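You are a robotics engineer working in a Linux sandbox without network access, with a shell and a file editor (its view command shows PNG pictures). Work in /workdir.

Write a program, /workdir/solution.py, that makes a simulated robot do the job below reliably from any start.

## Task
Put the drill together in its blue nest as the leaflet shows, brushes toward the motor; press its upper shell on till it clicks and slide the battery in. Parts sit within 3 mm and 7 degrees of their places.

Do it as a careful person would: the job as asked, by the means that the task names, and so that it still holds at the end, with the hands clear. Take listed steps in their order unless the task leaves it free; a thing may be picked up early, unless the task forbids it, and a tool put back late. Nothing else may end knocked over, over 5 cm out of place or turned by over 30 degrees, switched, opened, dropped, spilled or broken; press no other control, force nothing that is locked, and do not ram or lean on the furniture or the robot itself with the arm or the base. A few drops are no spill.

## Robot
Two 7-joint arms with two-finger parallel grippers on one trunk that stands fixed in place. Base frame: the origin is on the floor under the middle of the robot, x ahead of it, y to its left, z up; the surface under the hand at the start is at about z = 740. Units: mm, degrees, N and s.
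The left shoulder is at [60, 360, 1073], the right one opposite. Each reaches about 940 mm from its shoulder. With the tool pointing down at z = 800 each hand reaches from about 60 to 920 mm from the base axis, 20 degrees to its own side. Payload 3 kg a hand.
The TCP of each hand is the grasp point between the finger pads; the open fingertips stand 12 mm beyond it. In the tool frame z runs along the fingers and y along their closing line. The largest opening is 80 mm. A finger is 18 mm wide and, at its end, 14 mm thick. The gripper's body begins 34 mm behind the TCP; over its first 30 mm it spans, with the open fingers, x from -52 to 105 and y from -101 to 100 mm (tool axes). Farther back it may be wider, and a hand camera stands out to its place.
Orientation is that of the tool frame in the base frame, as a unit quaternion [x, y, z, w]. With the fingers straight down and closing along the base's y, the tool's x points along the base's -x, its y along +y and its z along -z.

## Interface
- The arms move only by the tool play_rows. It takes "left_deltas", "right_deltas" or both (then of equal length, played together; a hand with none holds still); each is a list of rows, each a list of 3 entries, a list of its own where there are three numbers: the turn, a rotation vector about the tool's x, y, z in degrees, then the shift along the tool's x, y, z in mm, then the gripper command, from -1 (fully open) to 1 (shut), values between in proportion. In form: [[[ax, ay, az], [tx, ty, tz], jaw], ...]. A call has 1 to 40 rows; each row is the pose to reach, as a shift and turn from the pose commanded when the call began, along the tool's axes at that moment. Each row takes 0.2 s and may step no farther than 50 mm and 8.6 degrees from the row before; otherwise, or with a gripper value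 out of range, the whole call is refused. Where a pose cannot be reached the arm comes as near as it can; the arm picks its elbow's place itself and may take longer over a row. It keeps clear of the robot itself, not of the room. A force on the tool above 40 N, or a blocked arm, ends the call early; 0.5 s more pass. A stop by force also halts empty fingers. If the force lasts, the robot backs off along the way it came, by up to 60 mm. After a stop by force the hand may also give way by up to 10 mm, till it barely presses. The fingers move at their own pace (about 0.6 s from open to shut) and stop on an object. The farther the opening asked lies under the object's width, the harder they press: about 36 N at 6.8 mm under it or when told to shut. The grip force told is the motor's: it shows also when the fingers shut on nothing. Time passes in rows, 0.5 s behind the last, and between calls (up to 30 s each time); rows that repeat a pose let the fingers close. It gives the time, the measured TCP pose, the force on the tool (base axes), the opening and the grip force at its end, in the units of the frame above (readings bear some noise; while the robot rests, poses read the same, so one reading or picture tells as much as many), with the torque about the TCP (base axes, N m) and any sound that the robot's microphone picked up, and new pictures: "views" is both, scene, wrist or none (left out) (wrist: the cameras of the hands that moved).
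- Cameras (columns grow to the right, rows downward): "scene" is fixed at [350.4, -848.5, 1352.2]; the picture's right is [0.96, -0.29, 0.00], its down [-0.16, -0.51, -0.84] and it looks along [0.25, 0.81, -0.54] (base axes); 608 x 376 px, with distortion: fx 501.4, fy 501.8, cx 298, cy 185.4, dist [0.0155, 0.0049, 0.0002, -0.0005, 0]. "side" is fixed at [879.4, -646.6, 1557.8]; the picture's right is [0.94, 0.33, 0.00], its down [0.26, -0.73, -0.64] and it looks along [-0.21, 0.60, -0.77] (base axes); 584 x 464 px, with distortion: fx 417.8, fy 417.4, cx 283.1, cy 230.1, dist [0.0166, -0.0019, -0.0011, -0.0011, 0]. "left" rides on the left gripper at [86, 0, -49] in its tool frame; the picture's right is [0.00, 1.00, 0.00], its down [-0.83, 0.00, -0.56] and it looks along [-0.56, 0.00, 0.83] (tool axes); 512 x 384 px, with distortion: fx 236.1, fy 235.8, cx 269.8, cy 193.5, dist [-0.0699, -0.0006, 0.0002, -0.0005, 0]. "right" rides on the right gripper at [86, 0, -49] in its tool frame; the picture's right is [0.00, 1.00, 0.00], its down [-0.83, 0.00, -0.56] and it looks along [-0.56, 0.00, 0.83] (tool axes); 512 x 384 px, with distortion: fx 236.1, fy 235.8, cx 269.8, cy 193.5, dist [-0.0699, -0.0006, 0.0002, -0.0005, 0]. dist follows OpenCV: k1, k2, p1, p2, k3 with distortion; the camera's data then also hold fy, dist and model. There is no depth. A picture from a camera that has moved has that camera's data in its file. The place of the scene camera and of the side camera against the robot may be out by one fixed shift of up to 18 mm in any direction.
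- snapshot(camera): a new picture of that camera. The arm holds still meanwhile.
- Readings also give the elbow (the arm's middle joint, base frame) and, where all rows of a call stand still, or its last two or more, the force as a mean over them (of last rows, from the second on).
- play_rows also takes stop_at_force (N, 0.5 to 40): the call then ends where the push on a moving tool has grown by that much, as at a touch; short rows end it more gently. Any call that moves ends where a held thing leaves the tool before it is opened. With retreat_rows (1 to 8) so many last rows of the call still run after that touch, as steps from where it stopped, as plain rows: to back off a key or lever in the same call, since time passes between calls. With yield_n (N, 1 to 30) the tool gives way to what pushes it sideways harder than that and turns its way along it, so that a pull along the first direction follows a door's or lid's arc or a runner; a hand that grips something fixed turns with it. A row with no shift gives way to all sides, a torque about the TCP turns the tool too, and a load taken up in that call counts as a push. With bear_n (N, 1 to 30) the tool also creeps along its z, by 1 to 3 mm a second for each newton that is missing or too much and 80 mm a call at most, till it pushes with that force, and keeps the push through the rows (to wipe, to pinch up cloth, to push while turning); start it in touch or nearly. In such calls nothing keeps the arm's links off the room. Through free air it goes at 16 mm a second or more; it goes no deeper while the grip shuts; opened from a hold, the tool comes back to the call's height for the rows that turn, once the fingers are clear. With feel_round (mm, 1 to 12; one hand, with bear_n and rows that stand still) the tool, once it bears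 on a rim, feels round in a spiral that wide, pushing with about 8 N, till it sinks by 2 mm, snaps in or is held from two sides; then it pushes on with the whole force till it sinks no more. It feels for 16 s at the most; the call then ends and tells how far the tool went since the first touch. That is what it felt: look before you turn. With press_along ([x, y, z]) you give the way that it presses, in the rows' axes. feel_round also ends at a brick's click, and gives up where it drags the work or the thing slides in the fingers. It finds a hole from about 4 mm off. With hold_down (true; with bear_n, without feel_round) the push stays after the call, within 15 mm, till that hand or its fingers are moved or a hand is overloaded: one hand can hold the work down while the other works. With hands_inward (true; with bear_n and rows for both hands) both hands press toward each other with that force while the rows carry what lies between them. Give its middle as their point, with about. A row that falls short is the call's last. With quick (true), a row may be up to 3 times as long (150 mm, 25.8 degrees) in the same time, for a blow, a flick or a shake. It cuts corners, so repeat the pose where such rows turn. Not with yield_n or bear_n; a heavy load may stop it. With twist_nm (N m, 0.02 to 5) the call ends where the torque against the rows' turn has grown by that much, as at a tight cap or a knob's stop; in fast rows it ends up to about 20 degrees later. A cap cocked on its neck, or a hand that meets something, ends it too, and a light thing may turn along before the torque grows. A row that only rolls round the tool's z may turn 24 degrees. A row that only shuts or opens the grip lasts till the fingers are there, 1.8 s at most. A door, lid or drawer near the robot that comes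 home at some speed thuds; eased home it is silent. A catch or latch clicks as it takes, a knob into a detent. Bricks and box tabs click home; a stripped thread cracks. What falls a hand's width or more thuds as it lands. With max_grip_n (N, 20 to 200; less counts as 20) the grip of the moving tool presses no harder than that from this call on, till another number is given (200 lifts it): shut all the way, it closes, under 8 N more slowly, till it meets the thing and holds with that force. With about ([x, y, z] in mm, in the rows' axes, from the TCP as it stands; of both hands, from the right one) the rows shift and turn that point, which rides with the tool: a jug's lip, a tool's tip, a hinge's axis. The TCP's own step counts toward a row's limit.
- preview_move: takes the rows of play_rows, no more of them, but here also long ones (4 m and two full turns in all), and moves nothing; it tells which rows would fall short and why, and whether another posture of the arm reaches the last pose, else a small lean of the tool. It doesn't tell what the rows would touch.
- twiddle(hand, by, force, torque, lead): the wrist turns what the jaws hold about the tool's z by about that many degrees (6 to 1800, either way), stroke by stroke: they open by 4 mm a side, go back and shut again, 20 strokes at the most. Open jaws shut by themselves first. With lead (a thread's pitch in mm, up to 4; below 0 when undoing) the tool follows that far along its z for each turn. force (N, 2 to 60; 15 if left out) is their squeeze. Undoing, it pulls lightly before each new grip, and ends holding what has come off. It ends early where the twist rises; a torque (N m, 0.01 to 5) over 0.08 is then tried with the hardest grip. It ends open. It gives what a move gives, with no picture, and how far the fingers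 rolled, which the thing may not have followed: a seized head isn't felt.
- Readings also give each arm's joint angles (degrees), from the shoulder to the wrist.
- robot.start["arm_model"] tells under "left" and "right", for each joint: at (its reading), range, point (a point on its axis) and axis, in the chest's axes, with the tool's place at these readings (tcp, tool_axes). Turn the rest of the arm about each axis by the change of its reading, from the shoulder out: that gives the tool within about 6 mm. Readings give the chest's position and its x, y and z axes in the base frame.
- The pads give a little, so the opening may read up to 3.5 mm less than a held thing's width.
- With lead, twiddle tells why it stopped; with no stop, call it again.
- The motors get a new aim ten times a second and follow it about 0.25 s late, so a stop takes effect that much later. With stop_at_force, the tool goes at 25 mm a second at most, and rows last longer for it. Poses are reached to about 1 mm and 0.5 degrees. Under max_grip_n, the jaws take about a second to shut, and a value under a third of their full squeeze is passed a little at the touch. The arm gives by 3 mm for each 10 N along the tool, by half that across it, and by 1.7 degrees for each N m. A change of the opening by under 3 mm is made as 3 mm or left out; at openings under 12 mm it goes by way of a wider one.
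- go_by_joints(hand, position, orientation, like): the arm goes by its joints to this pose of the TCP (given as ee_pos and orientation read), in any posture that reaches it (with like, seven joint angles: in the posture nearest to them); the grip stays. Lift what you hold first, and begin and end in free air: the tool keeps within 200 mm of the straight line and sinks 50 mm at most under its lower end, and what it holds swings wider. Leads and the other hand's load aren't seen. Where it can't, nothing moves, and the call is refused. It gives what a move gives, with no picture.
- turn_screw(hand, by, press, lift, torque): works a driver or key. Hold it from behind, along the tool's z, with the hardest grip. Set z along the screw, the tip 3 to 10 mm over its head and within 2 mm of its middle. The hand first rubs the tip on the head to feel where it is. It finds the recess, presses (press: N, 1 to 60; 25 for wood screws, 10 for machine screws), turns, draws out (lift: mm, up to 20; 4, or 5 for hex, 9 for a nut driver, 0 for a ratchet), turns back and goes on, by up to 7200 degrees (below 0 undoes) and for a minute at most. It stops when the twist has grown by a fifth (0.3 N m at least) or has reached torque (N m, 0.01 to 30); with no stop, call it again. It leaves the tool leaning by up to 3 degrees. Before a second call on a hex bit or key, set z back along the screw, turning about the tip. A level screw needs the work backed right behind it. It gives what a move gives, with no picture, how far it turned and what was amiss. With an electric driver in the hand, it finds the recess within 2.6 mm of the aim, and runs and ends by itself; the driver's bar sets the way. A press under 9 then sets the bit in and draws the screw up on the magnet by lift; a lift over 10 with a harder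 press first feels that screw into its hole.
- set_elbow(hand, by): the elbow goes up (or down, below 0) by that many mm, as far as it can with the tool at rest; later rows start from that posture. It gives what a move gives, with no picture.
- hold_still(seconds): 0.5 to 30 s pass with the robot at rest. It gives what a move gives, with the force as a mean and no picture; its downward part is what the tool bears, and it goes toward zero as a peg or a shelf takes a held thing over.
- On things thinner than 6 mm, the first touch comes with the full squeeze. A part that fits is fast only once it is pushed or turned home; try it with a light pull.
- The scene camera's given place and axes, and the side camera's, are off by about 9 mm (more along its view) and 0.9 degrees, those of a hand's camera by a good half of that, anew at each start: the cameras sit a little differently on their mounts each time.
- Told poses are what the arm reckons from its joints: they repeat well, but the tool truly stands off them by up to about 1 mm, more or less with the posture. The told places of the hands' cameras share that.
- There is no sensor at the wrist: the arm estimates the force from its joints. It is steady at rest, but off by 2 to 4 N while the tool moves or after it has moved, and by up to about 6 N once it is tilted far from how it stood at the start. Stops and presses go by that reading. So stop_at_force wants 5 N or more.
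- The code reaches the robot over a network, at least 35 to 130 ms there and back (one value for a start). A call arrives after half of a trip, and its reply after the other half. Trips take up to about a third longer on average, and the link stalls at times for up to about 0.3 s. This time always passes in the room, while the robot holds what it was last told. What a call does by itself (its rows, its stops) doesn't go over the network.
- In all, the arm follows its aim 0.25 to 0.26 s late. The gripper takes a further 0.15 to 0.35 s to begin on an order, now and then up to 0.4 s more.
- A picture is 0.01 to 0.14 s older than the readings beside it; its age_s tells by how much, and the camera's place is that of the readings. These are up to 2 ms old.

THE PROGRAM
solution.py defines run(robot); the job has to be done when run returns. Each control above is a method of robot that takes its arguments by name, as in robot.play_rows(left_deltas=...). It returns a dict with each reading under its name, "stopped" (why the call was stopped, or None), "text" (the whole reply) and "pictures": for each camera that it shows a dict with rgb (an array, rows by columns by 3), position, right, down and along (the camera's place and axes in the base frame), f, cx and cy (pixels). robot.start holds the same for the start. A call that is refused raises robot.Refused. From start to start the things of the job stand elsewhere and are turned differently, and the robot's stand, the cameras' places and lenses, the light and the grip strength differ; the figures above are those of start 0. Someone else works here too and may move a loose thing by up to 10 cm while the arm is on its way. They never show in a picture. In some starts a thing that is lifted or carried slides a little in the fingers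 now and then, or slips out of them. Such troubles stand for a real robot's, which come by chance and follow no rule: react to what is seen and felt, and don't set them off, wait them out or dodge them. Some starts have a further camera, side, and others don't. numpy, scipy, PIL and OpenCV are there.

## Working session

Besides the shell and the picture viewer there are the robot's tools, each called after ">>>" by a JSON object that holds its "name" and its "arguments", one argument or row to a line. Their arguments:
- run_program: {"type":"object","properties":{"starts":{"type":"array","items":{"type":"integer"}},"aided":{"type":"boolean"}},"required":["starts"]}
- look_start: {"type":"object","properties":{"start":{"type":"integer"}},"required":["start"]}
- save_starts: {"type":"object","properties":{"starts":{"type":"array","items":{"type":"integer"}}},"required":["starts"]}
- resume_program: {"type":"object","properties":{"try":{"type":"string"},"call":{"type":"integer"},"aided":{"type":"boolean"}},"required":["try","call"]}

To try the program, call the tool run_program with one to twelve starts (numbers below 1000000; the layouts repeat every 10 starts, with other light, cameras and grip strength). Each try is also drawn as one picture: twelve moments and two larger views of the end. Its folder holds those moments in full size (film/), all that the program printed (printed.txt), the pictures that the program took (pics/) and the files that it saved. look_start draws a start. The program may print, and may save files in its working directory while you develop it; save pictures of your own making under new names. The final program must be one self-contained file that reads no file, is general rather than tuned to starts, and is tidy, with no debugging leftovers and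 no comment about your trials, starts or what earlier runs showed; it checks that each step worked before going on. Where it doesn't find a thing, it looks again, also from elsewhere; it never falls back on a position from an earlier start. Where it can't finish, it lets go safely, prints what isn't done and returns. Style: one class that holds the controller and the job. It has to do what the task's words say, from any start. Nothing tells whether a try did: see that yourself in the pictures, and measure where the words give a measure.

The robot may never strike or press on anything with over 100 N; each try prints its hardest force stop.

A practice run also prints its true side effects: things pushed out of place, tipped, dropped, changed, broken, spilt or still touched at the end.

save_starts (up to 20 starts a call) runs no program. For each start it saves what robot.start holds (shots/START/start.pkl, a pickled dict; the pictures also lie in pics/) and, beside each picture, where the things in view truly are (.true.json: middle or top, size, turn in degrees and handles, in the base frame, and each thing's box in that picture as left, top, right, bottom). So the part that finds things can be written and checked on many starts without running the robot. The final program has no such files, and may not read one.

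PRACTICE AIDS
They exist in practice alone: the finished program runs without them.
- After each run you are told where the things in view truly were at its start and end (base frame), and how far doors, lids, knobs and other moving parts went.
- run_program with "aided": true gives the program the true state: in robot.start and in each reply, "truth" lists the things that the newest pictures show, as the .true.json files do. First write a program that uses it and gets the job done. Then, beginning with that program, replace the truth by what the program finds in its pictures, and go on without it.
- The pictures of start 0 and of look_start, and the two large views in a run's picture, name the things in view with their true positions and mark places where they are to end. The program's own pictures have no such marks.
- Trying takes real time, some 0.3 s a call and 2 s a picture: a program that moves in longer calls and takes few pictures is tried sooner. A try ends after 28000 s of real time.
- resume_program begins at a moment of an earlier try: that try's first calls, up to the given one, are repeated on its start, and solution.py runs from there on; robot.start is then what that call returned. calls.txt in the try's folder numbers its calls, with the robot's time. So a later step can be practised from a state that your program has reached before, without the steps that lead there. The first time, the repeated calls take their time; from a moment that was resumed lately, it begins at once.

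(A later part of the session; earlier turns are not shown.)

```bash
cd /workdir; sed -n 1,470p src/e_job.py
```

```text
# ---------------------------------------------------------------- the job

DOWN = np.diag([-1.0, 1.0, -1.0, 1.0])
TIP = 11.5
FIELD = (305, 372)
SIDESTEPS = [(0, 0), (0, 0), (1, 0), (-1, 0), (0, 1), (0, -1), (1, 1), (-1, -1), (1, -1), (-1, 1)]


def tool_pose(stance):
    """The tool's pose from its position and the yaw, tilt and roll away from straight down."""
    return pose(stance[:3], *stance[3:]) @ DOWN


def between_fingers(body, tool, depth=TIP):
    """The limits, along the closing line, of what lies between the fingers; the tool is in the shape's frame."""
    x, y, z = apply(inverse(tool), body.points).T
    y = np.r_[0, y[(abs(x) < 9.5) & (z < depth)]]
    return y.min(), y.max()


def tip_depth(tilt):
    """How far the fingertips of a tilted tool reach below its TCP."""
    return TIP * np.cos(np.radians(tilt)) + 9 * abs(np.sin(np.radians(tilt)))


def is_upright(frame):
    return frame[2, 2] > np.cos(np.radians(4))


def is_head_down(frame):
    return frame[2, 2] < -0.65


def pitch_for(part):
    """The spacing of places in a search for a part."""
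    return max(4, part.shape.radius / 9)


def attitudes(part, down):
    """The turns to try in a search for a part that has a direction down."""
    whole = part.kind.symmetry if down[2] == -1 else 360
    return yawed(levelling(down), np.arange(0, whole, 15 if part.shape.radius > 40 else 22.5))


class DrillJob:
    """Drives both arms and builds the drill. A step that goes wrong raises RuntimeError."""

    def __init__(self, robot):
        self.robot, self.reading = robot, robot.start
        self.palm, self.finger = hand_parts()
        self.table = thing(shape([block("table", (0, 1400), 1200, (-40, 0))], 400), pose((0, 0, TABLE)))
        self.sketch, self.shell, self.plate = (thing(body(), None) for body in (nest_sketch, lower_shell, nest_plate))
        self.parts = [Record(kind=sort, shape=sort.shape, seat=seat, pose=None, home=False, lost=True, tries=0,
                             failed=[])
                      for sort in kinds() for seat in sort.seats]
        self.lid, self.battery = self.parts[-2:]
        self.cards, self.latched = [], False
        self.hands = [Record(name="right", side=-1), Record(name="left", side=1)]
        for hand in self.hands:
            hand.shoulder = np.add(self.reading["chest position"], (60, 360 * hand.side, 0))
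            hand.aim, hand.gap, hand.load, hand.white = self.tool(hand), 80.0, None, np.array([155.0, 150, 136])
            hand.camera = hand.mount = inverse(hand.aim) @ camera_pose(self.reading["pictures"][hand.name])
            hand.posture, hand.first_view = self.read(hand, "joint angles"), self.view(hand)

    # ------------------------------------------------------------ sensing

    def read(self, hand, name):
        return np.array(self.reading[f"{hand.name}_{name}"], float)

    def tool(self, hand):
        turn = Rotation.from_quat(self.read(hand, "orientation")).as_rotvec(degrees=True)
        return nudge(np.r_[self.read(hand, "ee_pos"), turn])

    def fingers(self, tool, gap):
        return [thing(self.finger, tool @ pose((0, s * gap / 2, 0), 90 - 90 * s)) for s in SIDES]

    def view(self, hand):
        """The hand's picture of the last reply."""
        picture = self.reading["pictures"][hand.name]
        hand.white = table_colour(picture["rgb"], hand.white)
        view = straighten(picture, hand.white)
        view.tool = camera_pose(picture) @ inverse(hand.mount)
        view.tool[:3, 3] = self.read(hand, "ee_pos")
        view.pose = view.tool @ hand.camera
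        view.near = self.fingers(view.tool, self.read(hand, "finger_gap"))
        return view

    def is_held(self, item):
        return item is self.hands[0].load or item is self.hands[1].load

    def things(self, but=None):
        """Everything that is known to stand on the table."""
        return [item for item in [self.shell, self.plate] + self.cards + self.parts
                if item.pose is not None and item is not but and not self.is_held(item)]

    def backdrop(self, part):
        """The things, other than a part, whose poses are sure."""
        return [item for item in self.things(part) if not item.lost]

    def around(self, item):
        """What may hide a thing or lie behind it."""
        return [self.table] + [other for other in self.backdrop(item)
                               if length(middle(other) - middle(item)) < other.shape.radius + item.shape.radius + 60]

    def take_note(self, hand):
        """Follow what the last reply tells of the shell's catch and of the hand's load."""
        heard = str(self.reading.get("heard"))
        snap, pop = max(heard.rfind("snap"), heard.rfind("click")), heard.rfind("pop")
        if snap != pop:
            self.latched = snap > pop
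        part, gap = hand.load, self.read(hand, "finger_gap")
        if part and (gap < 3 or (gap < part.width - 3 and self.read(hand, "grasp_force") < 8)):
            hand.load, hand.aim = None, self.tool(hand)
            part.pose, part.lost = hand.aim @ part.hold, True
            part.pose[2, 3] = TABLE
            raise RuntimeError(f"the {part.kind.name} slipped out of the fingers")

    # ------------------------------------------------------------ moving

    def stance(self, hand, tool):
        """Position, yaw, tilt and roll of a tool pose, with the yaw nearest the middle of the wrist's range."""
        yaw, tilt, roll = Rotation.from_matrix((tool @ DOWN)[:3, :3]).as_euler("ZYX", degrees=True)
        easy = self.easy_yaw(hand, tool[:3, 3])
        return np.r_[tool[:3, 3], easy + wrap(yaw - easy), tilt, roll]

    def easy_yaw(self, hand, place):
        x, y, _ = place - hand.shoulder
        return np.degrees(np.arctan2(y, x)) - 45 * hand.side

    def slack(self, hand, tool):
        """How far a pose lies within the arm's reach and the wrist's turn."""
        x, y, z = apply(inverse(tool), hand.shoulder)
        stretch = np.hypot(np.hypot(x, y) - 88, z + 207)
        turn = abs(self.stance(hand, tool)[3] - self.easy_yaw(hand, tool[:3, 3]))
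        return min(716 - stretch, stretch - 300, 152 - turn)

    def room(self, tool, gap, part=None, most=8.0, load=None):
        """How far a hand and its load stay from everything but the part that it handles."""
        others = self.things(part)
        movers = [thing(self.palm, tool)] + self.fingers(tool, gap)
        movers += [thing(load.shape, tool @ load.hold)] if load else []
        for item, margin in zip(movers, (3, 0, 0, 0)):
            most = distance(item, others, min(bottom(item) - TABLE, most + margin)) - margin
        return most

    def at_cruise(self, tool):
        """A tool pose, raised if need be till the hand and a load would pass over the work."""
        top = max([TABLE + 48] + [summit(part) for part in self.parts if not part.lost and not self.is_held(part)])
        lowest = min(tool[2, 3] - TIP, bottom(thing(self.palm, tool)) + 12)
        return raised(tool, max(0, top + 32.5 - lowest))

    def path(self, hand, tools, step, turn=7.5):
        """Poses along straight lines from each tool pose to the next."""
        stances, poses = [self.stance(hand, tool) for tool in tools], []
        for first, last in zip(stances, stances[1:]):
            count = int(max(length(last[:3] - first[:3]) / step, length(last[3:] - first[3:]) / turn)) + 1
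            poses += [tool_pose(stance) for stance in np.linspace(first, last, count + 1)[1:]]
        return poses

    def rows(self, hand, tools):
        rows, before = [], np.zeros(3)
        for tool in tools:
            shift, turn = np.split(six(inverse(hand.aim) @ tool), 2)
            before = min(turn, turn - 360 * unit(turn), key=lambda way: length(way - before))
            rows.append([before.tolist(), shift.tolist(), 1 - hand.gap / 40])
        return {hand.name + "_deltas": rows}

    def play(self, hand, tools, look=False, **options):
        """Play tool poses as rows; tells whether they ran to their end."""
        tools = tools + tools[-1:] * look
        for first in range(0, len(tools), 40):
            batch, views = tools[first:first + 40], "wrist" if look and first + 40 >= len(tools) else "none"
            self.reading = self.robot.play_rows(views=views, **self.rows(hand, batch), **options)
            hand.aim, miss = batch[-1], six(inverse(batch[-1]) @ self.tool(hand))
            trace("play", hand, options, miss, self.reading)  # dev
            self.take_note(hand)
            if self.reading["stopped"] or (not options and length(miss[:3]) > 12):
                hand.aim = self.tool(hand)
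                return False
        return True

    def move(self, hand, *tools, step=None, look=False):
        """Go through free air along straight lines; with look, returns the view from the end."""
        step = step or (20 if hand.load else 35)
        if not self.play(hand, self.path(hand, (hand.aim,) + tools, step), look):
            raise RuntimeError(f"the {hand.name} arm stopped short: {self.reading['stopped']}")
        return self.view(hand) if look else None

    def feel(self, hand, tool, step, force=7, look=False):
        """Go to a pose, stopping at a touch; tells whether it got there."""
        return self.play(hand, self.path(hand, (hand.aim, tool), step), look, stop_at_force=force)

    def settle(self, hand, point, goal, tolerance, way=(0, 0, 0)):
        """Correct what the joints' friction leaves, till a point that rides on the tool is at its goal.

        With a way, the tool creeps along it, and only the miss across it counts.
        """
        for _ in range(6):
            miss = goal - apply(self.tool(hand), point)
            miss -= np.multiply(way, miss @ way)
            if length(miss) < tolerance:
                return
            if length((hand.aim - self.tool(hand))[:3, 3]) > 6:
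                raise RuntimeError(f"something holds the {hand.name} hand back")
            self.play(hand, [pose(0.7 * miss + np.multiply(way, 0.4)) @ hand.aim])

    def set_gap(self, hand, gap, look=False):
        hand.gap = float(np.clip(gap, 0, 80))
        self.play(hand, [hand.aim] * 4, look)

    def prepare(self, hand):
        """Get the other arm out of the way, and this one out of a posture that has wound itself up."""
        self.park(self.hands[hand is self.hands[0]])
        if not hand.load and abs(self.read(hand, "joint angles")[2]) > 45:
            self.park(hand)

    def travel(self, hand, goal, look=False):
        self.prepare(hand)
        return self.cross(hand, goal, look)

    def bypasses(self, hand, start, end):
        """Short ways by one corner that keep a load from over the open shell, the best first."""
        first, last = self.stance(hand, start), self.stance(hand, end)
        corners = np.r_[first[None, :2], grid(self.shell.pose[:3, 3] - (60, 0, 0), 200, 40)[:, :2]]
        legs = np.array([np.linspace(stance[:2], corners, 16) for stance in (first, last)])
        spots = np.insert(legs, 2, TABLE + 10, axis=-1).reshape(-1, 3)
        over = clearance(self.lid.shape, apply(inverse(self.shell.pose), spots)).reshape(legs.shape[:3]) < 25
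        lengths = length(legs[:, -1] - legs[:, 0])
        for i in np.argsort((lengths * (1 + 4 * over.mean(1))).sum(0))[:25]:
            between = first + (last - first) * lengths[0, i] / (lengths[:, i].sum() + 1e-9)
            yield [start, tool_pose([*corners[i], *between[2:]]), end]

    def cross(self, hand, goal, look=False):
        """Rise, cross over by a free way and come down on the goal."""
        start, end = self.at_cruise(hand.aim), self.at_cruise(goal)
        ways = list(self.bypasses(hand, start, end) if hand.load else []) + [[start, end]]
        for shift in [pose((0, 0, 30))] + [pose((-back, 0, back / 2)) for back in (60, 130, 200)]:
            ways += [[start, shift @ start, end], [start, shift @ end, end], [start, shift @ start, shift @ end, end]]
        hub = np.array([540, 100 * hand.side, max(start[2, 3], end[2, 3]) + 70])
        ways.append([start] + [pose(hub - tool[:3, 3]) @ tool for tool in (start, end)] + [end])
        least = min(4, *(self.room(tool, hand.gap, load=hand.load) - 1 for tool in (start, end)))
        reach = min(0, self.slack(hand, start)) - 4
        for way in ways:
            if all(self.slack(hand, tool) > reach and self.room(tool, hand.gap, load=hand.load) > least
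                   for tool in self.path(hand, way, 20)[:-1]):
                return self.move(hand, *way, goal, look=look)
        raise RuntimeError(f"no free way for the {hand.name} hand")

    def park(self, hand):
        """Lift a hand high over the other arm's way, in the arm's first posture."""
        spot = [660, 330 * hand.side, TABLE + 540]
        if length(hand.aim[:3, 3] - spot) < 20:
            return
        if hand.aim[2, 3] < TABLE + 270:
            self.cross(hand, tool_pose([560, 200 * hand.side, TABLE + 280, 0, 0, 0]))
        self.reading = self.robot.go_by_joints(hand=hand.name, position=spot, orientation=[0, 1, 0, 0],
                                               like=hand.posture.tolist())
        trace("note", "parked", hand.name, self.read(hand, "joint angles"), self.reading["stopped"])  # dev
        hand.aim = self.tool(hand)

    def peer(self, hand, place, yaw=0):
        """The view from over a place, shifted as far as reach and room demand."""
        for back in sorted(range(-150, 400, 15), key=abs):
            tool = tool_pose([*(place + back * unit(hand.shoulder - place) * (1, 1, 0)), yaw, 0, 0])
            if self.slack(hand, tool) > 5 and self.room(tool, 80, most=20) > 15:
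                self.move(hand, self.at_cruise(hand.aim))
                hand.gap = 80.0
                return self.travel(hand, tool, look=True)
        raise RuntimeError("no place to look from")

    def look_round(self, hand, point, height=95, count=3):
        """Views that show a point from unlike sides, from as near as reach and room allow."""
        stances = np.array([[*spot, self.easy_yaw(hand, spot) + turn, 0, 0] for turn in range(-135, 136, 27)
                            for spot in grid(np.r_[point[:2], TABLE + height], 210, 30)])
        cameras = np.array([tool_pose(stance) @ hand.camera for stance in stances])
        ways = unit(point - cameras[:, :3, 3])
        _, down, depth = np.einsum("nij,ni->jn", cameras[:, :3, :3], ways)
        costs = (length(point - cameras[:, :3, 3]) + 400 * (1 - depth) + 2000 * np.maximum(0, down - 0.2)
                 + 100 * (cast(self.things(), point + (0, 0, 5), cameras[:, :3, 3])[0] < 1))
        chosen = []
        for _ in range(count):
            free = (i for i in np.argsort(costs) if self.slack(hand, tool_pose(stances[i])) > 5
                    and self.room(tool_pose(stances[i]), 80, most=20) > 15)
            for i in islice(free, 1):
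                chosen.append(i)
                costs += 600 * np.maximum(0, ways @ ways[i] - 0.65)
        self.move(hand, self.at_cruise(hand.aim))
        hand.gap = 80.0
        return [self.travel(hand, tool_pose(stances[i]), look=True) for i in sorted(chosen)]

    def overlook(self, hand, tool, point):
        """The view of a point from as steeply above as may be, with the hand turned as for the tool pose."""
        for shift in (60, 40, 20, 0, -20):
            spot = self.at_cruise(pose(-shift * unit(tool[:3, 0] * (1, 1, 0))) @ tool)
            _, down, depth = apply(inverse(spot @ hand.camera), point)
            if down > -0.55 * depth and self.slack(hand, spot) > 0 and self.room(spot, hand.gap, load=hand.load) > 4:
                return self.travel(hand, spot, look=True)
        return self.travel(hand, self.at_cruise(tool), look=True)

    # ------------------------------------------------------------ finding things

    def find_nest(self):
        body, views = self.sketch.shape, [hand.first_view for hand in self.hands]
        for hand in [None] + self.hands:
            if hand:
                views.append(self.peer(hand, np.array([480, 200 * hand.side, TABLE + 330])))
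            places = grid(np.array([620, 0, TABLE + body.middle[2]]), (220, 360), 15)
            found = identify(body, [evidence(view) for view in views], [(places, yawed(np.eye(3), range(0, 360, 10)))],
                             [self.table], 15, 4)
            if found and found.score > 0.2:
                self.sketch.pose = self.shell.pose = self.plate.pose = found.pose
                return
        raise RuntimeError("the nest is not in sight")

    def overview(self, hand):
        """Views of the hand's side of the table."""
        return [self.peer(hand, self.shell.pose[:3, 3] + (x, y * hand.side, 150))
                for x, y in ((-88, 90), (87, 90), (87, 300), (-88, 300), (-263, 300), (-263, 90))]

    def calibrate_hand(self, hand):
        """Find where the camera truly sits, from turned views of the nest; returns the overview it took."""
        centre, body, hand.camera = middle(self.sketch), self.sketch.shape, hand.mount
        turned = [self.peer(hand, np.r_[centre[:2], TABLE + 115], self.easy_yaw(hand, centre) - hand.side * turn)
                  for turn in (120, 40, -40, -120)]
        overview = self.overview(hand)
        shift, self.shell.pose = rough_shift(turned, body, self.sketch.pose)
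        self.plate.pose = self.shell.pose
        hand.camera = calibrate(turned + overview, pose(shift) @ hand.mount, [self.shell, self.plate], [self.table])
        support = refine(self.shell, turned, [self.table, self.plate], np.zeros(6), (1.5,))
        trace("calib", hand, self, support, shift)  # dev
        if support < 0.3:
            raise RuntimeError(f"the {hand.name} camera's pictures do not fit the nest")
        self.sketch.pose = self.shell.pose
        return overview

    def survey(self):
        """Find the nest, the leaflets beside it and the parts."""
        self.find_nest()
        views = [view for hand in self.hands for view in self.calibrate_hand(hand)]
        atlas, foot = [evidence(view, hidden=[self.shell]) for view in views], self.shell.pose[:3, 3] + (150, 0, 0)
        for _ in range(2):
            shown = [maps for side in SIDES for maps in best_maps(atlas, foot + (0, 160 * side, 0), 2)]
            frame = find_card(shown, foot, 130) if shown else None
            if frame is not None:
                self.cards.append(thing(leaflet(), frame))
                foot = frame[:3, 3] - (0, 560, 0)
        for maps in atlas:
            maps.free &= ~cover(maps.view, self.cards)
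        self.find_parts(atlas)

    def find_parts(self, atlas):
        """Give each part its place, the surest first, so that none takes the place of one that is like it."""
        claims = [Record(part=part, score=1, pose=None) for part in self.parts]
        while claims:
            claims.sort(key=lambda claim: claim.score)
            claim, part = claims[-1], claims[-1].part
            if claim.score < 0.1:
                return
            if claim.pose is None:
                spots = grid(self.shell.pose[:3, 3] - (45, 0, 0), FIELD, pitch_for(part))
                found = self.search(part, atlas, spots[self.elbow_room(spots, part, 3) >= 3], part.kind.downs[:1])
                claim.score, claim.pose = (found.score, found.pose) if found else (0, None)
                continue
            part.pose, part.lost = claims.pop().pose, False
            for maps in atlas:
                maps.free &= ~cover(maps.view, [part])
            for other in claims:
                if other.pose is not None and (other.score < 0.4
                                               or distance(thing(other.part.shape, other.pose), [part], 5) < 5):
                    other.pose = None

    def elbow_room(self, spots, part, most):
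        """How far spots on the table lie from everything but a part; no more than most is told."""
        room = np.full(len(spots), float(most))
        for item in self.things(part):
            near = np.flatnonzero(length(spots - middle(item)) < item.shape.radius + most + 10)
            room[near] = np.minimum(room[near],
                                    clearance(item.shape, apply(inverse(item.pose), spots[near] + (0, 0, 5))))
        return room

    def search(self, part, atlas, spots, downs, alike=3):
        """The best match of a part that rests over one of the spots with one of the directions down, or None."""
        body = part.shape
        trials = [(spots + UP * ((body.corners - body.middle) @ down).max(), attitudes(part, down)) for down in downs]
        scene = [self.table, self.shell, self.plate]
        return identify(body, atlas, trials, scene, pitch_for(part), 7 + len(downs), alike)

    def footings(self, part, centre, reach):
        """Spots on the table, or on what stands on it, about a centre and within the work place."""
        spots, eye = grid(np.r_[centre[:2], TABLE], reach, pitch_for(part)), np.r_[centre[:2], TABLE + 1e4]
        spots[:, 2] += 1e4 * (1 - np.minimum(cast(self.backdrop(part), eye, spots)[0], 1))
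        return spots[self.in_work_place(spots)]

    def in_work_place(self, points):
        return (abs(points - self.shell.pose[:3, 3] + (45, 0, 0))[..., :2] < np.add(FIELD, (70, 30))).all(-1)

    def nearer_hand(self, point):
        return min(self.hands, key=lambda hand: length(hand.shoulder - point) - 80 * (hand.aim[2, 3] < TABLE + 400))

    def atlas_for(self, part, views):
        """Maps for a search after one part, in which its twin and the printed ones are left out."""
        known = self.backdrop(part)
        return [evidence(view, known, self.cards + [item for item in known if item.shape is part.shape])
                for view in views]

    def guesses(self, part):
        """Where a part may be: where it was last seen, then round about, then anywhere on the table."""
        def sightings(views, centre, reach):
            atlas = self.atlas_for(part, views)
            spots = self.footings(part, centre, reach)
            for _ in range(2):
                found = self.search(part, atlas, spots, part.kind.downs)
                if not found or found.score < 0.08:
                    return
                yield middle(found)
                spots = spots[length((spots - middle(found))[:, :2]) > part.shape.radius]

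        if part.pose is not None:
            last = middle(part)
            yield last
            yield from sightings([self.peer(self.nearer_hand(last), np.r_[last[:2] + offset, TABLE + 160])
                                  for offset in ((-60, -70), (-60, 70), (70, 70), (70, -70))], last, 160)
        yield from sightings([view for hand in self.hands for view in self.overview(hand)], self.shell.pose[:3, 3], 480)

    def examine(self, part, point):
        """The best match of a part, in any attitude, from close views of a point; or None."""
        body, pitch, scene = part.shape, pitch_for(part), self.backdrop(part)
        top = (0, 0, 1) if part.pose is None else part.pose[:3, 2] + (0, 0, 0.2)
        views = self.look_round(self.nearer_hand(point), point, 80 + 0.6 * max(body.radius, 25))
        atlas = self.atlas_for(part, views)
        resting = self.search(part, atlas, self.footings(part, point, 7 * pitch), part.kind.downs, 12)
        if resting and resting.score > 0.25:
            point = middle(resting)
        places = np.concatenate([grid(point + (0, 0, level * pitch), 2.1 * pitch, pitch) for level in range(-3, 4)])
        places = places[places[:, 2] > TABLE]
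        found = identify(body, atlas, [(places, attitudes(part, down)) for down in sphere(60)], [self.table] + scene,
                         pitch, 10, 10, loose=True)
        trace("found", part, found)  # dev
        if resting and (not found or resting.score > found.score - 0.04):
            found = resting
        if found and part.kind.flip:
            sign = top_sign(found, views, scene, part.kind.mark) if part.kind.mark else 0
            if sign + 0.03 * (found.pose[:3, 2] @ top + 0.1) < 0:
                found.pose = centred(body, middle(found), found.pose[:3, :3] * (2 * np.array(part.kind.flip) - 1))
        if found and part.kind.axis:
            found.pose = unrolled(found, part.kind.axis)
        trace("examined", part, found, views, self)  # dev
        return found

    def relocate(self, part):
        """Find a part anew, looking on till a match is beyond doubt."""
        best = Record(score=0.22, support=0.22, pose=None)
        for point in self.guesses(part):
            found = self.examine(part, point)
            if found and self.in_work_place(middle(found)):
                best = max(best, found, key=merit)
            if merit(best) > 0.38:
                break
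        if best.pose is None:
            raise RuntimeError(f"the {part.kind.name} is not to be found")
        part.pose, part.lost, part.home = best.pose, False, self.fits(part, best.pose)

    def recognise(self, part, views):
        """Fit a part near its believed pose, trying the quarter turns in which it may look alike."""
        scene, alike = self.around(part), part.shape.radius < 20 and is_upright(part.pose)
        shares = [unhidden(part, view.pose[:3, 3], scene) for view in views]
        atlas = [evidence(view, scene[1:]) for view, share in zip(views, shares) if share >= 0.7 * max(shares)]
        turns = yawed(part.pose[:3, :3], range(0, part.kind.symmetry if alike else 1, 90))
        found = [polish(part.shape, atlas, middle(part), turn, scene, 3, 9) for turn in turns]
```

```bash
cd /workdir; sed -n 470,907p src/e_job.py
```

```text
        found = [polish(part.shape, atlas, middle(part), turn, scene, 3, 9) for turn in turns]
        best = max(filter(None, found), key=lambda item: item.score, default=None)
        newest = best and scores(atlas[-1], part.shape, middle(best)[None], best.pose[None, :3, :3]).item()
        trace("recognise", part, found, newest, shares)  # dev
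        if not best or best.score < 0.17 - 0.01 * part.tries or newest < 0.03:
            part.lost = True
            raise RuntimeError(f"the {part.kind.name} is not where it was")
        if part.kind.symmetry < 90 and alike:
            best.pose = centred(part.shape, middle(best), part.pose[:3, :3])
        turned = angle_between(part.pose, best.pose) > 20
        part.pose = best.pose
        if turned:
            part.lost = len(part.failed) > 1
            raise RuntimeError(f"the {part.kind.name} stands otherwise than it seemed")

    def measure_shell(self, views):
        """Follow the shell, which has some play in its nest."""
        top, seat = (self.lid, self.lid.seat) if self.lid.home else (self.shell, np.eye(4))
        before = self.shell.pose  # dev
        refine(top, views, self.around(top), (1, 1, 0.7, 0.15, 0.15, 0.4))
        frame = top.pose @ inverse(seat)
        self.shell.pose = pose(frame[:3, 3], heading(frame))
        trace("fit", "shell", top, views, 0, self, six(inverse(before) @ self.shell.pose))  # dev
        for part in self.parts:
            if part.home:
                part.pose = self.shell.pose @ part.seat

    def fits(self, part, frame):
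        """Whether a pose is that of a part in its place."""
        seat, centre = self.shell.pose @ part.seat, part.shape.middle
        turn = min(angle_between(seat, frame @ pose(yaw=spin)) for spin in range(0, 360, part.kind.symmetry))
        return length(apply(frame, centre) - apply(seat, centre)) < 2.8 and turn < (13 if part.kind.sags else 8)

    def is_seated(self, part, views):
        """Whether views show a part at its place in the shell."""
        part.pose = self.shell.pose @ part.seat
        seen = thing(part.shape, part.pose)
        support = refine(seen, views, self.around(part), np.r_[2, 2, 2, 4 - 3.9 * np.array(part.kind.axis or [0] * 3)])
        trace("fit", "seated " + part.kind.name, seen, views, support, self, six(inverse(part.pose) @ seen.pose))  # dev
        return support > 0.3 and self.fits(part, seen.pose)

    def verify(self, hand, part, views):
        """Make sure that a part is in its place, with a closer look if the views leave a doubt."""
        part.home = self.is_seated(part, views)
        if not part.home:
            views = self.look_round(hand, middle(part), 100)
            self.measure_shell(views)
            part.home = self.is_seated(part, views)
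        if not part.home:
            part.lost = True
            raise RuntimeError(f"the {part.kind.name} does not sit in its place")

    # ------------------------------------------------------------ planning

    def grips(self, part, tilt=0, sink=0):
        """Ways to hold an upright part: the tool's pose in the part's frame, the width and a weight against it."""
        rise = tip_depth(tilt) - TIP - sink
        grips = [Record(tool=tool_pose([x, y, z + rise, direction + flip, tilt, 0]), width=width, weight=weight)
                 for (x, y, z, direction, width, weight), flip in product(part.kind.grips, (-90, 90))]
        return [grip for grip in grips if not sink or np.ptp(between_fingers(part.shape, grip.tool)) < grip.width + 2.5]

    def access(self, hand, part, tool, width):
        """The cost of a tool pose at a part, infinite where it can't be taken, and the opening to use."""
        slack = min(self.slack(hand, tool), self.slack(hand, self.at_cruise(tool)))
        for play in (13, 9, 6) if slack > 0 else ():
            room = self.room(tool, width + play, part, 3) if width + play <= 80 else 0
            if room > 1:
                astray = abs(apply(tool, self.palm.corners)[:, 1] - self.shell.pose[1, 3]).max() - FIELD[1]
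                failures = sum(name == hand.name and length(six(inverse(other) @ tool)) < 10
                               for name, other in part.failed)
                return (13 - play + 2 * (3 - room) + max(0, 34 - slack) / 4 + max(0, astray) / 8 + 6 * failures,
                        width + play)
        return np.inf, None

    def direct_plans(self, part, frame):
        """The ways to take a part from an upright pose straight to its seat, the best first."""
        plans, entry = [], self.shell.pose @ part.seat @ part.kind.entry
        for hand, grip in product(self.hands, self.grips(part)):
            cost, release = self.access(hand, part, entry @ grip.tool, grip.width)
            for spin in range(0, 360, part.kind.symmetry) if release else ():
                start = frame @ pose(yaw=spin)
                price, gap = self.access(hand, part, start @ grip.tool, grip.width)
                if gap:
                    plans.append(Record(cost=cost + price + 6 * grip.weight + (hand.side > 0), part=part, hand=hand,
                                        start=start, reach=grip.tool, gap=gap, grip=grip, goal=entry,
                                        release=release, final=True, base=None))
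        return sorted(plans, key=lambda plan: plan.cost)

    def leaning_takes(self, part, frame):
        """Takes of an upright part, from plain to awkward; it lines up with the fingers as they close."""
        for askew in ([(0, 0)], [(0, s * 18) for s in SIDES], [(s * 12, 0) for s in SIDES],
                      [(0, s * 33) for s in SIDES],
                      [*product((-20, 20), (-22, 0, 22)), *product((-16, -8, 0, 8, 16), (-42, -33, 33, 42))]):
            yield [Record(cost=abs(tilt) / 4 + 2 * grip.weight - sink * abs(tilt) / 25, start=frame @ pose(yaw=spin),
                          reach=pivot(grip.tool[:3, 3], yaw=twist) @ grip.tool @ pivot((0, 0, 5), roll=roll),
                          grip=grip, down=-UP)
                   for tilt, sink in product((0, 12, -12, 24, -22, 35, 44, 50), (0, 5))
                   for grip in self.grips(part, tilt, sink)
                   for (roll, twist), spin in product(askew, range(0, 180, max(part.kind.symmetry, 30)))]

    def loose_grips(self, part, frame):
        """Ways to hold a part in any attitude from above, the fingers closing along one of its axes."""
        body, now = part.shape, -frame[2, :3]
        for across in np.r_[np.eye(3), -np.eye(3)][np.tile(abs(now) < 0.72, 2)]:
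            down, base = unit(now - across * (across @ now)), pose()
            base[:3, :3] = np.c_[np.cross(across, down), across, down]
            (left, _, top), (right, _, foot) = np.sort(body.corners @ base[:3, :3], 0)[[0, -1]]
            depth = foot - top
            for tilt, shift, bite in product((0, 12, -12, 24, -24, 35, 44, -44), (0, -0.5, 0.5, -1, 1),
                                             {min(bite, depth - 1.8) for bite in (3.5, 7, 12, 0.7 * depth)}):
                tool = base @ pose(((left + right) / 2 + shift * max((right - left) / 2 - 6, 4.5), 0,
                                    top + bite - tip_depth(tilt)), tilt=tilt)
                low, high = between_fingers(body, tool)
                tool = tool @ pose((0, (low + high) / 2, 0))
                firm = np.ptp(between_fingers(body, tool, TIP - 2)) > max(5, high - low - 1.5)
                if firm and distance(thing(self.palm, tool), [thing(body, pose())], 3) > 2:
                    yield Record(tool=tool, width=high - low, weight=abs(shift) + 20 / bite + abs(tilt) / 20)

    def tipping_takes(self, part, frame):
        """Takes of a fallen part: to stand it up, else to lay it aside, else to tip it off its head."""
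        def takes(downs, askew):
            for grip, down, (level, twist) in product(grips, downs, askew):
                slant, slope = (np.degrees(np.arccos(np.clip(cosine, -1, 1)))
                                for cosine in (grip.tool[:3, 2] @ down, frame[2, :3] @ grip.tool[:3, 1]))
                if slant < (80 if askew == [(0, 0)] else 50) and abs(grip.tool[:3, 1] @ down) < 0.35:
                    reach = grip.tool @ pivot((0, 0, 5), roll=level * (90 - slope)) @ pose(yaw=twist)
                    yield Record(cost=2 * grip.weight + slant / 10, start=frame, grip=grip, reach=reach, down=down)

        grips = list(self.loose_grips(part, frame))
        yield takes(part.kind.downs[:1], [(0, 0)])
        for askew in ([(0, 0)], [(1, 0)], [(1, -18), (1, 18)], [(1, -35), (1, 35)]):
            yield takes(part.kind.downs[1:5], askew)
        if is_head_down(frame):
            yield takes([unit(UP + side * way) for way in np.eye(3)[:2] for side in SIDES], [(0, 0)])

    def free_spots(self, part):
        """Places with room about them to set a part down, the handiest first."""
        handy = np.array([520, 0, TABLE])
        spots = grid(handy, (100, 260), 20)
        room = self.elbow_room(spots, part, part.shape.radius + 35) - part.shape.radius
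        order = np.argsort(length(spots - handy) - 8 * room)
        return list(spots[order[room[order] > 5][:8]])

    def stands(self, part):
        """Flat tops of loose parts, high enough for the hand to lie over while it sets a small part down."""
        return [(apply(base.pose, spot), base)
                for base, spot in ((self.lid, (16, 0, 24)), (self.lid, (15, -60, 24)), (self.battery, (0, -17.5, 48)))
                if part.shape.radius < 35 and not base.lost and is_upright(base.pose)]

    def landings(self, part, take, spots):
        """Poses, with their stands, in which a take may set a part down with the hand clear of the table."""
        turn = levelling(take.start[:3, :3] @ take.down) @ take.start[:3, :3]
        droop = (apply(take.grip.tool, self.palm.corners) @ take.down).max() - (part.shape.corners @ take.down).max()
        return ((standing(part.shape, spot, pose(yaw=yaw)[:3, :3] @ turn), base)
                for spot, base in spots if spot[2] - droop > TABLE + 6 for yaw in (0, 45, -45, 90, -90, 135, -135, 180))

    def relay_plans(self, part, frame, batches=None):
        """Ways to bring a part from a pose to one from which the work can go on."""
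        def serves(plan, goal):
            if self.access(plan.hand, part, goal @ plan.grip.tool, plan.grip.width)[0] > 8:
                return False
            if is_upright(goal):
                return any(onward.cost < 25 for onward in self.direct_plans(part, goal))
            if is_head_down(goal):
                return bottom(thing(part.shape, goal)) < TABLE + 1
            return any(self.relay_plans(part, goal, 1))

        fallen = frame[2, 2] < 0.8
        spots = [(spot, None) for spot in self.free_spots(part)]
        spots = spots[:4] + self.stands(part) if fallen else spots
        for takes in islice(chain(() if fallen else self.leaning_takes(part, frame), self.tipping_takes(part, frame)),
                            batches):
            plans = []
            for take, hand in product([take for take in takes if any(self.landings(part, take, spots))], self.hands):
                wide = max(take.grip.width, 2 * max(np.abs(between_fingers(part.shape, take.reach))))
                cost, gap = self.access(hand, part, take.start @ take.reach, wide)
                if gap:
                    plans.append(Record(**dict(vars(take), cost=take.cost + cost), part=part, hand=hand, gap=gap,
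                                        final=False))
            for plan in sorted(plans, key=lambda plan: plan.cost)[:60 if fallen else 5]:
                yield from islice((Record(**vars(plan), goal=goal, base=base)
                                   for goal, base in self.landings(part, plan, spots) if serves(plan, goal)), 3)

    def in_reach(self, plan):
        """Whether the robot says that the arm can follow a plan."""
        hand, take, put = plan.hand, plan.start @ plan.reach, plan.goal @ plan.grip.tool
        self.prepare(hand)
        way = [hand.aim, self.at_cruise(take), take, self.at_cruise(take), self.at_cruise(put), put]
        reply = self.robot.preview_move(**self.rows(hand, self.path(hand, way, 250, 30)[:40]))
        if "short" in reply["text"]: trace("note", "preview", hand.name, self.stance(hand, take), self.stance(hand, put), reply["text"][:200])  # dev
        return "fall short" not in reply["text"]

    def choose_plan(self, part):
        """The next move toward seating a part, which may be to clear a neighbour out of the way."""
        direct = self.direct_plans(part, part.pose)[:4] if part.pose[2, 2] > 0.8 else []
        own = [direct, islice(self.relay_plans(part, part.pose), 24)]
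        near = [other for other in self.parts if other is not part and not other.home and not other.lost
                and summit(other) > bottom(part) + 3 and distance(part, [other], 60) < 60]
        near.sort(key=lambda other: distance(part, [other], 60))
        aside = (plan for other in near for plan in islice(self.relay_plans(other, other.pose), 24)
                 if distance(part, [thing(other.shape, plan.goal)], 60) >= 60)
        doubtful = None
        for plan in chain(*(own if is_upright(part.pose) else own[::-1]), aside):
            if self.in_reach(plan):
                return plan
            doubtful = doubtful or plan
        if not doubtful:
            part.lost = True
            raise RuntimeError(f"there is no way to take the {part.kind.name}")
        return doubtful

    # ------------------------------------------------------------ handling

    def pick(self, plan):
        part, hand = plan.part, plan.hand
        part.pose, hand.gap = plan.start, plan.gap
        views = [self.overlook(hand, part.pose @ plan.reach, middle(part))]
        self.recognise(part, views)
        tool = part.pose @ plan.reach
        views.append(self.move(hand, self.at_cruise(tool), raised(tool, summit(part) + 22 - tool[2, 3]), look=True))
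        self.recognise(part, views)
        if not self.feel(hand, part.pose @ plan.reach, 5, look=True):
            raise RuntimeError(f"the fingers met something on the way to the {part.kind.name}")
        views.append(self.view(hand))
        self.recognise(part, views)
        up, axis = abs(part.pose[2, :3]), np.array(part.kind.axis or (0, 0, 0))
        refine(part, views, self.around(part), np.r_[2 - 1.3 * up, 0.1 + 4 * up * (1 - axis)])
        trace("fit", "before grip", part, views[1:], 0, self, six(inverse(self.tool(hand)) @ part.pose @ plan.reach))  # dev
        place = (part.pose @ plan.reach)[:3, 3]
        self.settle(hand, np.zeros(3), place, 1.2)
        self.set_gap(hand, 0)
        part.width = self.read(hand, "finger_gap")
        if not plan.grip.width - 4 < part.width < (plan.grip.width + 2 if plan.final else plan.gap - 2):
            part.lost = True
            self.set_gap(hand, plan.gap)
            raise RuntimeError(f"the fingers did not close on the {part.kind.name}")
        part.hold = pose(apply(inverse(self.tool(hand)), place) * (1, 0, 1)) @ inverse(plan.grip.tool)
        hand.load = part
        self.move(hand, raised(hand.aim, 15), step=5)

    def inspect_hold(self, hand, view):
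        """See where the held part sits between the pads, and whether it has slid down."""
        part = hand.load
        part.pose, drops = view.tool @ part.hold, np.arange(-1, 8, 0.5)
        match = scores(evidence(view), part.shape, middle(part) - np.outer(drops, (0, 0, 1)),
                       part.pose[None, :3, :3]).ravel()
        slid = match.max() > match[drops < 1.5].max() + 0.06
        seen = thing(part.shape, raised(part.pose, -drops[match.argmax()] * slid))
        refine(seen, [view], self.around(part), np.r_[0.5 * abs(part.hold[1, :3]) + (0, 0, 2), 0.3, 0.3, 0.5])
        shift = six(inverse(view.tool) @ seen.pose @ inverse(part.hold))
        trace("fit", "in hand" + " SLID" * int(slid), seen, [view], 0, self, shift)  # dev
        part.hold = pose((0, 0.6 * shift[1], shift[2] * slid)) @ part.hold
        view.near.append(thing(part.shape, view.tool @ part.hold))

    def let_go(self, hand, gap, way=UP):
        """Take back the push along a way, open the fingers and rise; returns the view from before rising."""
        self.play(hand, [pose(way * ((self.tool(hand) - hand.aim)[:3, 3] @ way)) @ hand.aim])
        part, hand.load = hand.load, None
        part.pose = self.tool(hand) @ part.hold
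        self.set_gap(hand, max(gap, 13), look=True)
        view = self.view(hand)
        self.move(hand, raised(hand.aim, 28), step=7)
        return view

    def set_down(self, hand, goal):
        part, tool = hand.load, goal @ inverse(hand.load.hold)
        self.travel(hand, raised(tool, 10))
        self.feel(hand, raised(tool, -3), 1.2, 6)
        self.let_go(hand, part.width + 7)
        part.pose = goal

    def push_in(self, hand, goal):
        """Push the held part along its last straight stretch; tells whether it got to the goal."""
        part = hand.load
        way = goal[:3, :3] @ -unit(part.kind.back)

        def rest():
            return (goal[:3, 3] - apply(self.tool(hand), part.hold[:3, 3])) @ way

        self.move(hand, goal @ pose(part.kind.back) @ inverse(part.hold))
        self.settle(hand, part.hold[:3, 3], goal[:3, 3], 0.4, way)
        trace("note", "over", six(inverse(goal) @ self.tool(hand) @ part.hold))  # dev
        beyond = 5 if part is self.battery else 1.5 * (part.kind.entry[2, 3] == 0)
        self.feel(hand, pose(way * (rest() + beyond)) @ hand.aim, 1.2, 9)
        trace("note", "down", part.kind.name, six(inverse(goal) @ self.tool(hand) @ part.hold))  # dev
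        if part is self.battery and rest() < 20:
            self.feel(hand, pose(way * (rest() + 7)) @ hand.aim, 1.2, 20)
            trace("note", "slid", six(inverse(goal) @ self.tool(hand) @ part.hold))  # dev
        if rest() < (1 if part is self.battery else 5):
            return True
        self.move(hand, pose(way * (rest() - length(part.kind.back))) @ hand.aim, step=5)
        return False

    def inspect_site(self, plan):
        """Views of a part's place, taken with the empty hand; what the upper shell is to cover is checked."""
        if plan.part is self.lid or plan.part is self.battery:
            views = self.look_round(plan.hand, middle(self.shell), 115)
        else:
            views = [self.overlook(plan.hand, plan.goal @ plan.grip.tool, plan.goal[:3, 3])]
        self.measure_shell(views)
        for inner in self.parts[:-2] if plan.part is self.lid else []:
            self.verify(plan.hand, inner, views)
        return views

    def seat(self, plan, views):
        """Bring the held part to its place, trying a little aside where it catches, and let go of it."""
        part, hand = plan.part, plan.hand

        def entry():
            return self.shell.pose @ part.seat @ part.kind.entry

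        def hover():
            return raised(entry() @ pose(part.kind.back) @ inverse(part.hold), 3)

        views.append(self.travel(hand, self.at_cruise(hover()), look=True))
        self.inspect_hold(hand, views[-1])
        for sidestep in SIDESTEPS:
            views.append(self.move(hand, hover(), step=20, look=True))
            self.inspect_hold(hand, views[-1])
            self.measure_shell(views)
            if self.push_in(hand, entry() @ pose(1.1 * np.insert(sidestep, abs(part.kind.back).argmax(), 0))):
                break
            views = []
        else:
            raise RuntimeError(f"the {part.kind.name} does not go in")
        if part is self.lid:
            self.feel(hand, raised(hand.aim, -16), 0.8, 28)
        views = [self.let_go(hand, plan.release, entry()[:3, :3] @ unit(part.kind.back))]
        self.verify(hand, part, views + [self.overlook(hand, hand.aim, middle(part))])

    def press_lid(self):
        """Press on the upper shell with shut fingers till its catch is heard."""
        hand = self.hands[0]
        for point in ((10, -35), (0, 0), (19, -85)):
            if not self.latched:
                tool = self.lid.pose @ tool_pose([*point, 24 + TIP + 6, 90, 0, 0])
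                hand.gap = 0.0
                self.travel(hand, tool)
                self.feel(hand, raised(tool, -20), 0.8, 32)
                self.move(hand, raised(tool, 20))
        if not self.latched:
            raise RuntimeError("the upper shell does not click")

    def right_up(self, part):
        """Jolts leave a part that sags leaning out of the wall: tip it back with the back of a finger."""
        frame = self.shell.pose @ part.seat
        starts = [frame @ tool_pose([3, part.shape.high[1] + 19, 14 + TIP, flip, 0, 0]) for flip in (0, 180)]
        hand, start = max(product(self.hands, starts), key=lambda pair: self.slack(*pair))
        hand.gap = 0.0
        self.measure_shell([self.travel(hand, raised(start, 20), look=True)])
        start = self.shell.pose @ part.seat @ inverse(frame) @ start
        self.settle(hand, np.zeros(3), raised(start, 20)[:3, 3], 0.6)
        if self.feel(hand, raised(hand.aim, start[2, 3] - self.tool(hand)[2, 3]), 2):
            start = hand.aim
            self.feel(hand, pose(-11 * frame[:3, 1]) @ start, 0.5, 7)
            trace("note", "righted", six(inverse(frame) @ self.tool(hand)))  # dev
            self.move(hand, start)
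        self.move(hand, raised(hand.aim, 25), step=7)

    # ------------------------------------------------------------ the steps

    def advance(self, part):
        """Make one move toward seating a part."""
        if part.lost:
            self.relocate(part)
        if part.home:
            return
        for base in (self.lid, self.battery):
            if base.lost and not is_upright(part.pose):
                self.relocate(base)
        plan = self.choose_plan(part)
        trace("plan", plan, self)  # dev
        hand, plain = plan.hand, is_upright(plan.start)
        if plan.base:
            self.recognise(plan.base, self.look_round(hand, middle(plan.base), 130, 2))
        try:
            if plan.final:
                views = self.inspect_site(plan)
                self.pick(plan)
                self.seat(plan, views)
            else:
                self.pick(plan)
                self.set_down(hand, plan.goal)
                plan.part.lost = not plain
        except (RuntimeError, self.robot.Refused):
            plan.part.failed.append((hand.name, plan.start @ plan.reach))
            if hand.load:
                self.put_back(hand, plan.start @ plan.reach @ hand.load.hold if not plan.final else plan.start)
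            raise

    def put_back(self, hand, frame):
        """Set the held part down where it came from or, failing that, gently on what is beneath it."""
        try:
            self.set_down(hand, frame)
        except (RuntimeError, self.robot.Refused):
            if hand.load:
                hand.load.lost = True
                self.feel(hand, raised(hand.aim, TABLE + TIP - hand.aim[2, 3]), 3, 6)
                self.let_go(hand, hand.load.width + 10)

    def attempt(self, step, *arguments):
        """Take a step; tells whether it went without a setback."""
        try:
            step(*arguments)
        except (RuntimeError, self.robot.Refused) as trouble:
            print(f"Setback: {trouble}.")
            return False
        return True

    def assemble(self):
        if not any(self.attempt(self.survey) for _ in range(2)):
            return
        while part := next((part for part in self.parts if not part.home), None):
            if not part.tries: trace("checkpoint", self)  # dev
            part.tries += 1
            if part.tries > 14:
                return
            self.attempt(self.advance, part)
            if self.lid.home and not any(self.attempt(self.press_lid) for _ in range(2)):
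                return
        trace("checkpoint", self)  # dev
        for part in reversed(self.parts):
            if part.kind.sags:
                self.attempt(self.right_up, part)
        self.attempt(self.press_lid)

    def run(self):
        self.assemble()
        trace("checkpoint", self)  # dev
        for hand in self.hands:
            any(self.attempt(self.park, hand) for _ in range(2))
        undone = [f"the {part.kind.name} is not in its place" for part in self.parts if not part.home]
        undone += ["the upper shell has not clicked"] * (self.lid.home and not self.latched)
        print("Not done: " + "; ".join(undone) + "." if undone else "The drill is together.")


def run(robot):
    DrillJob(robot).run()
```

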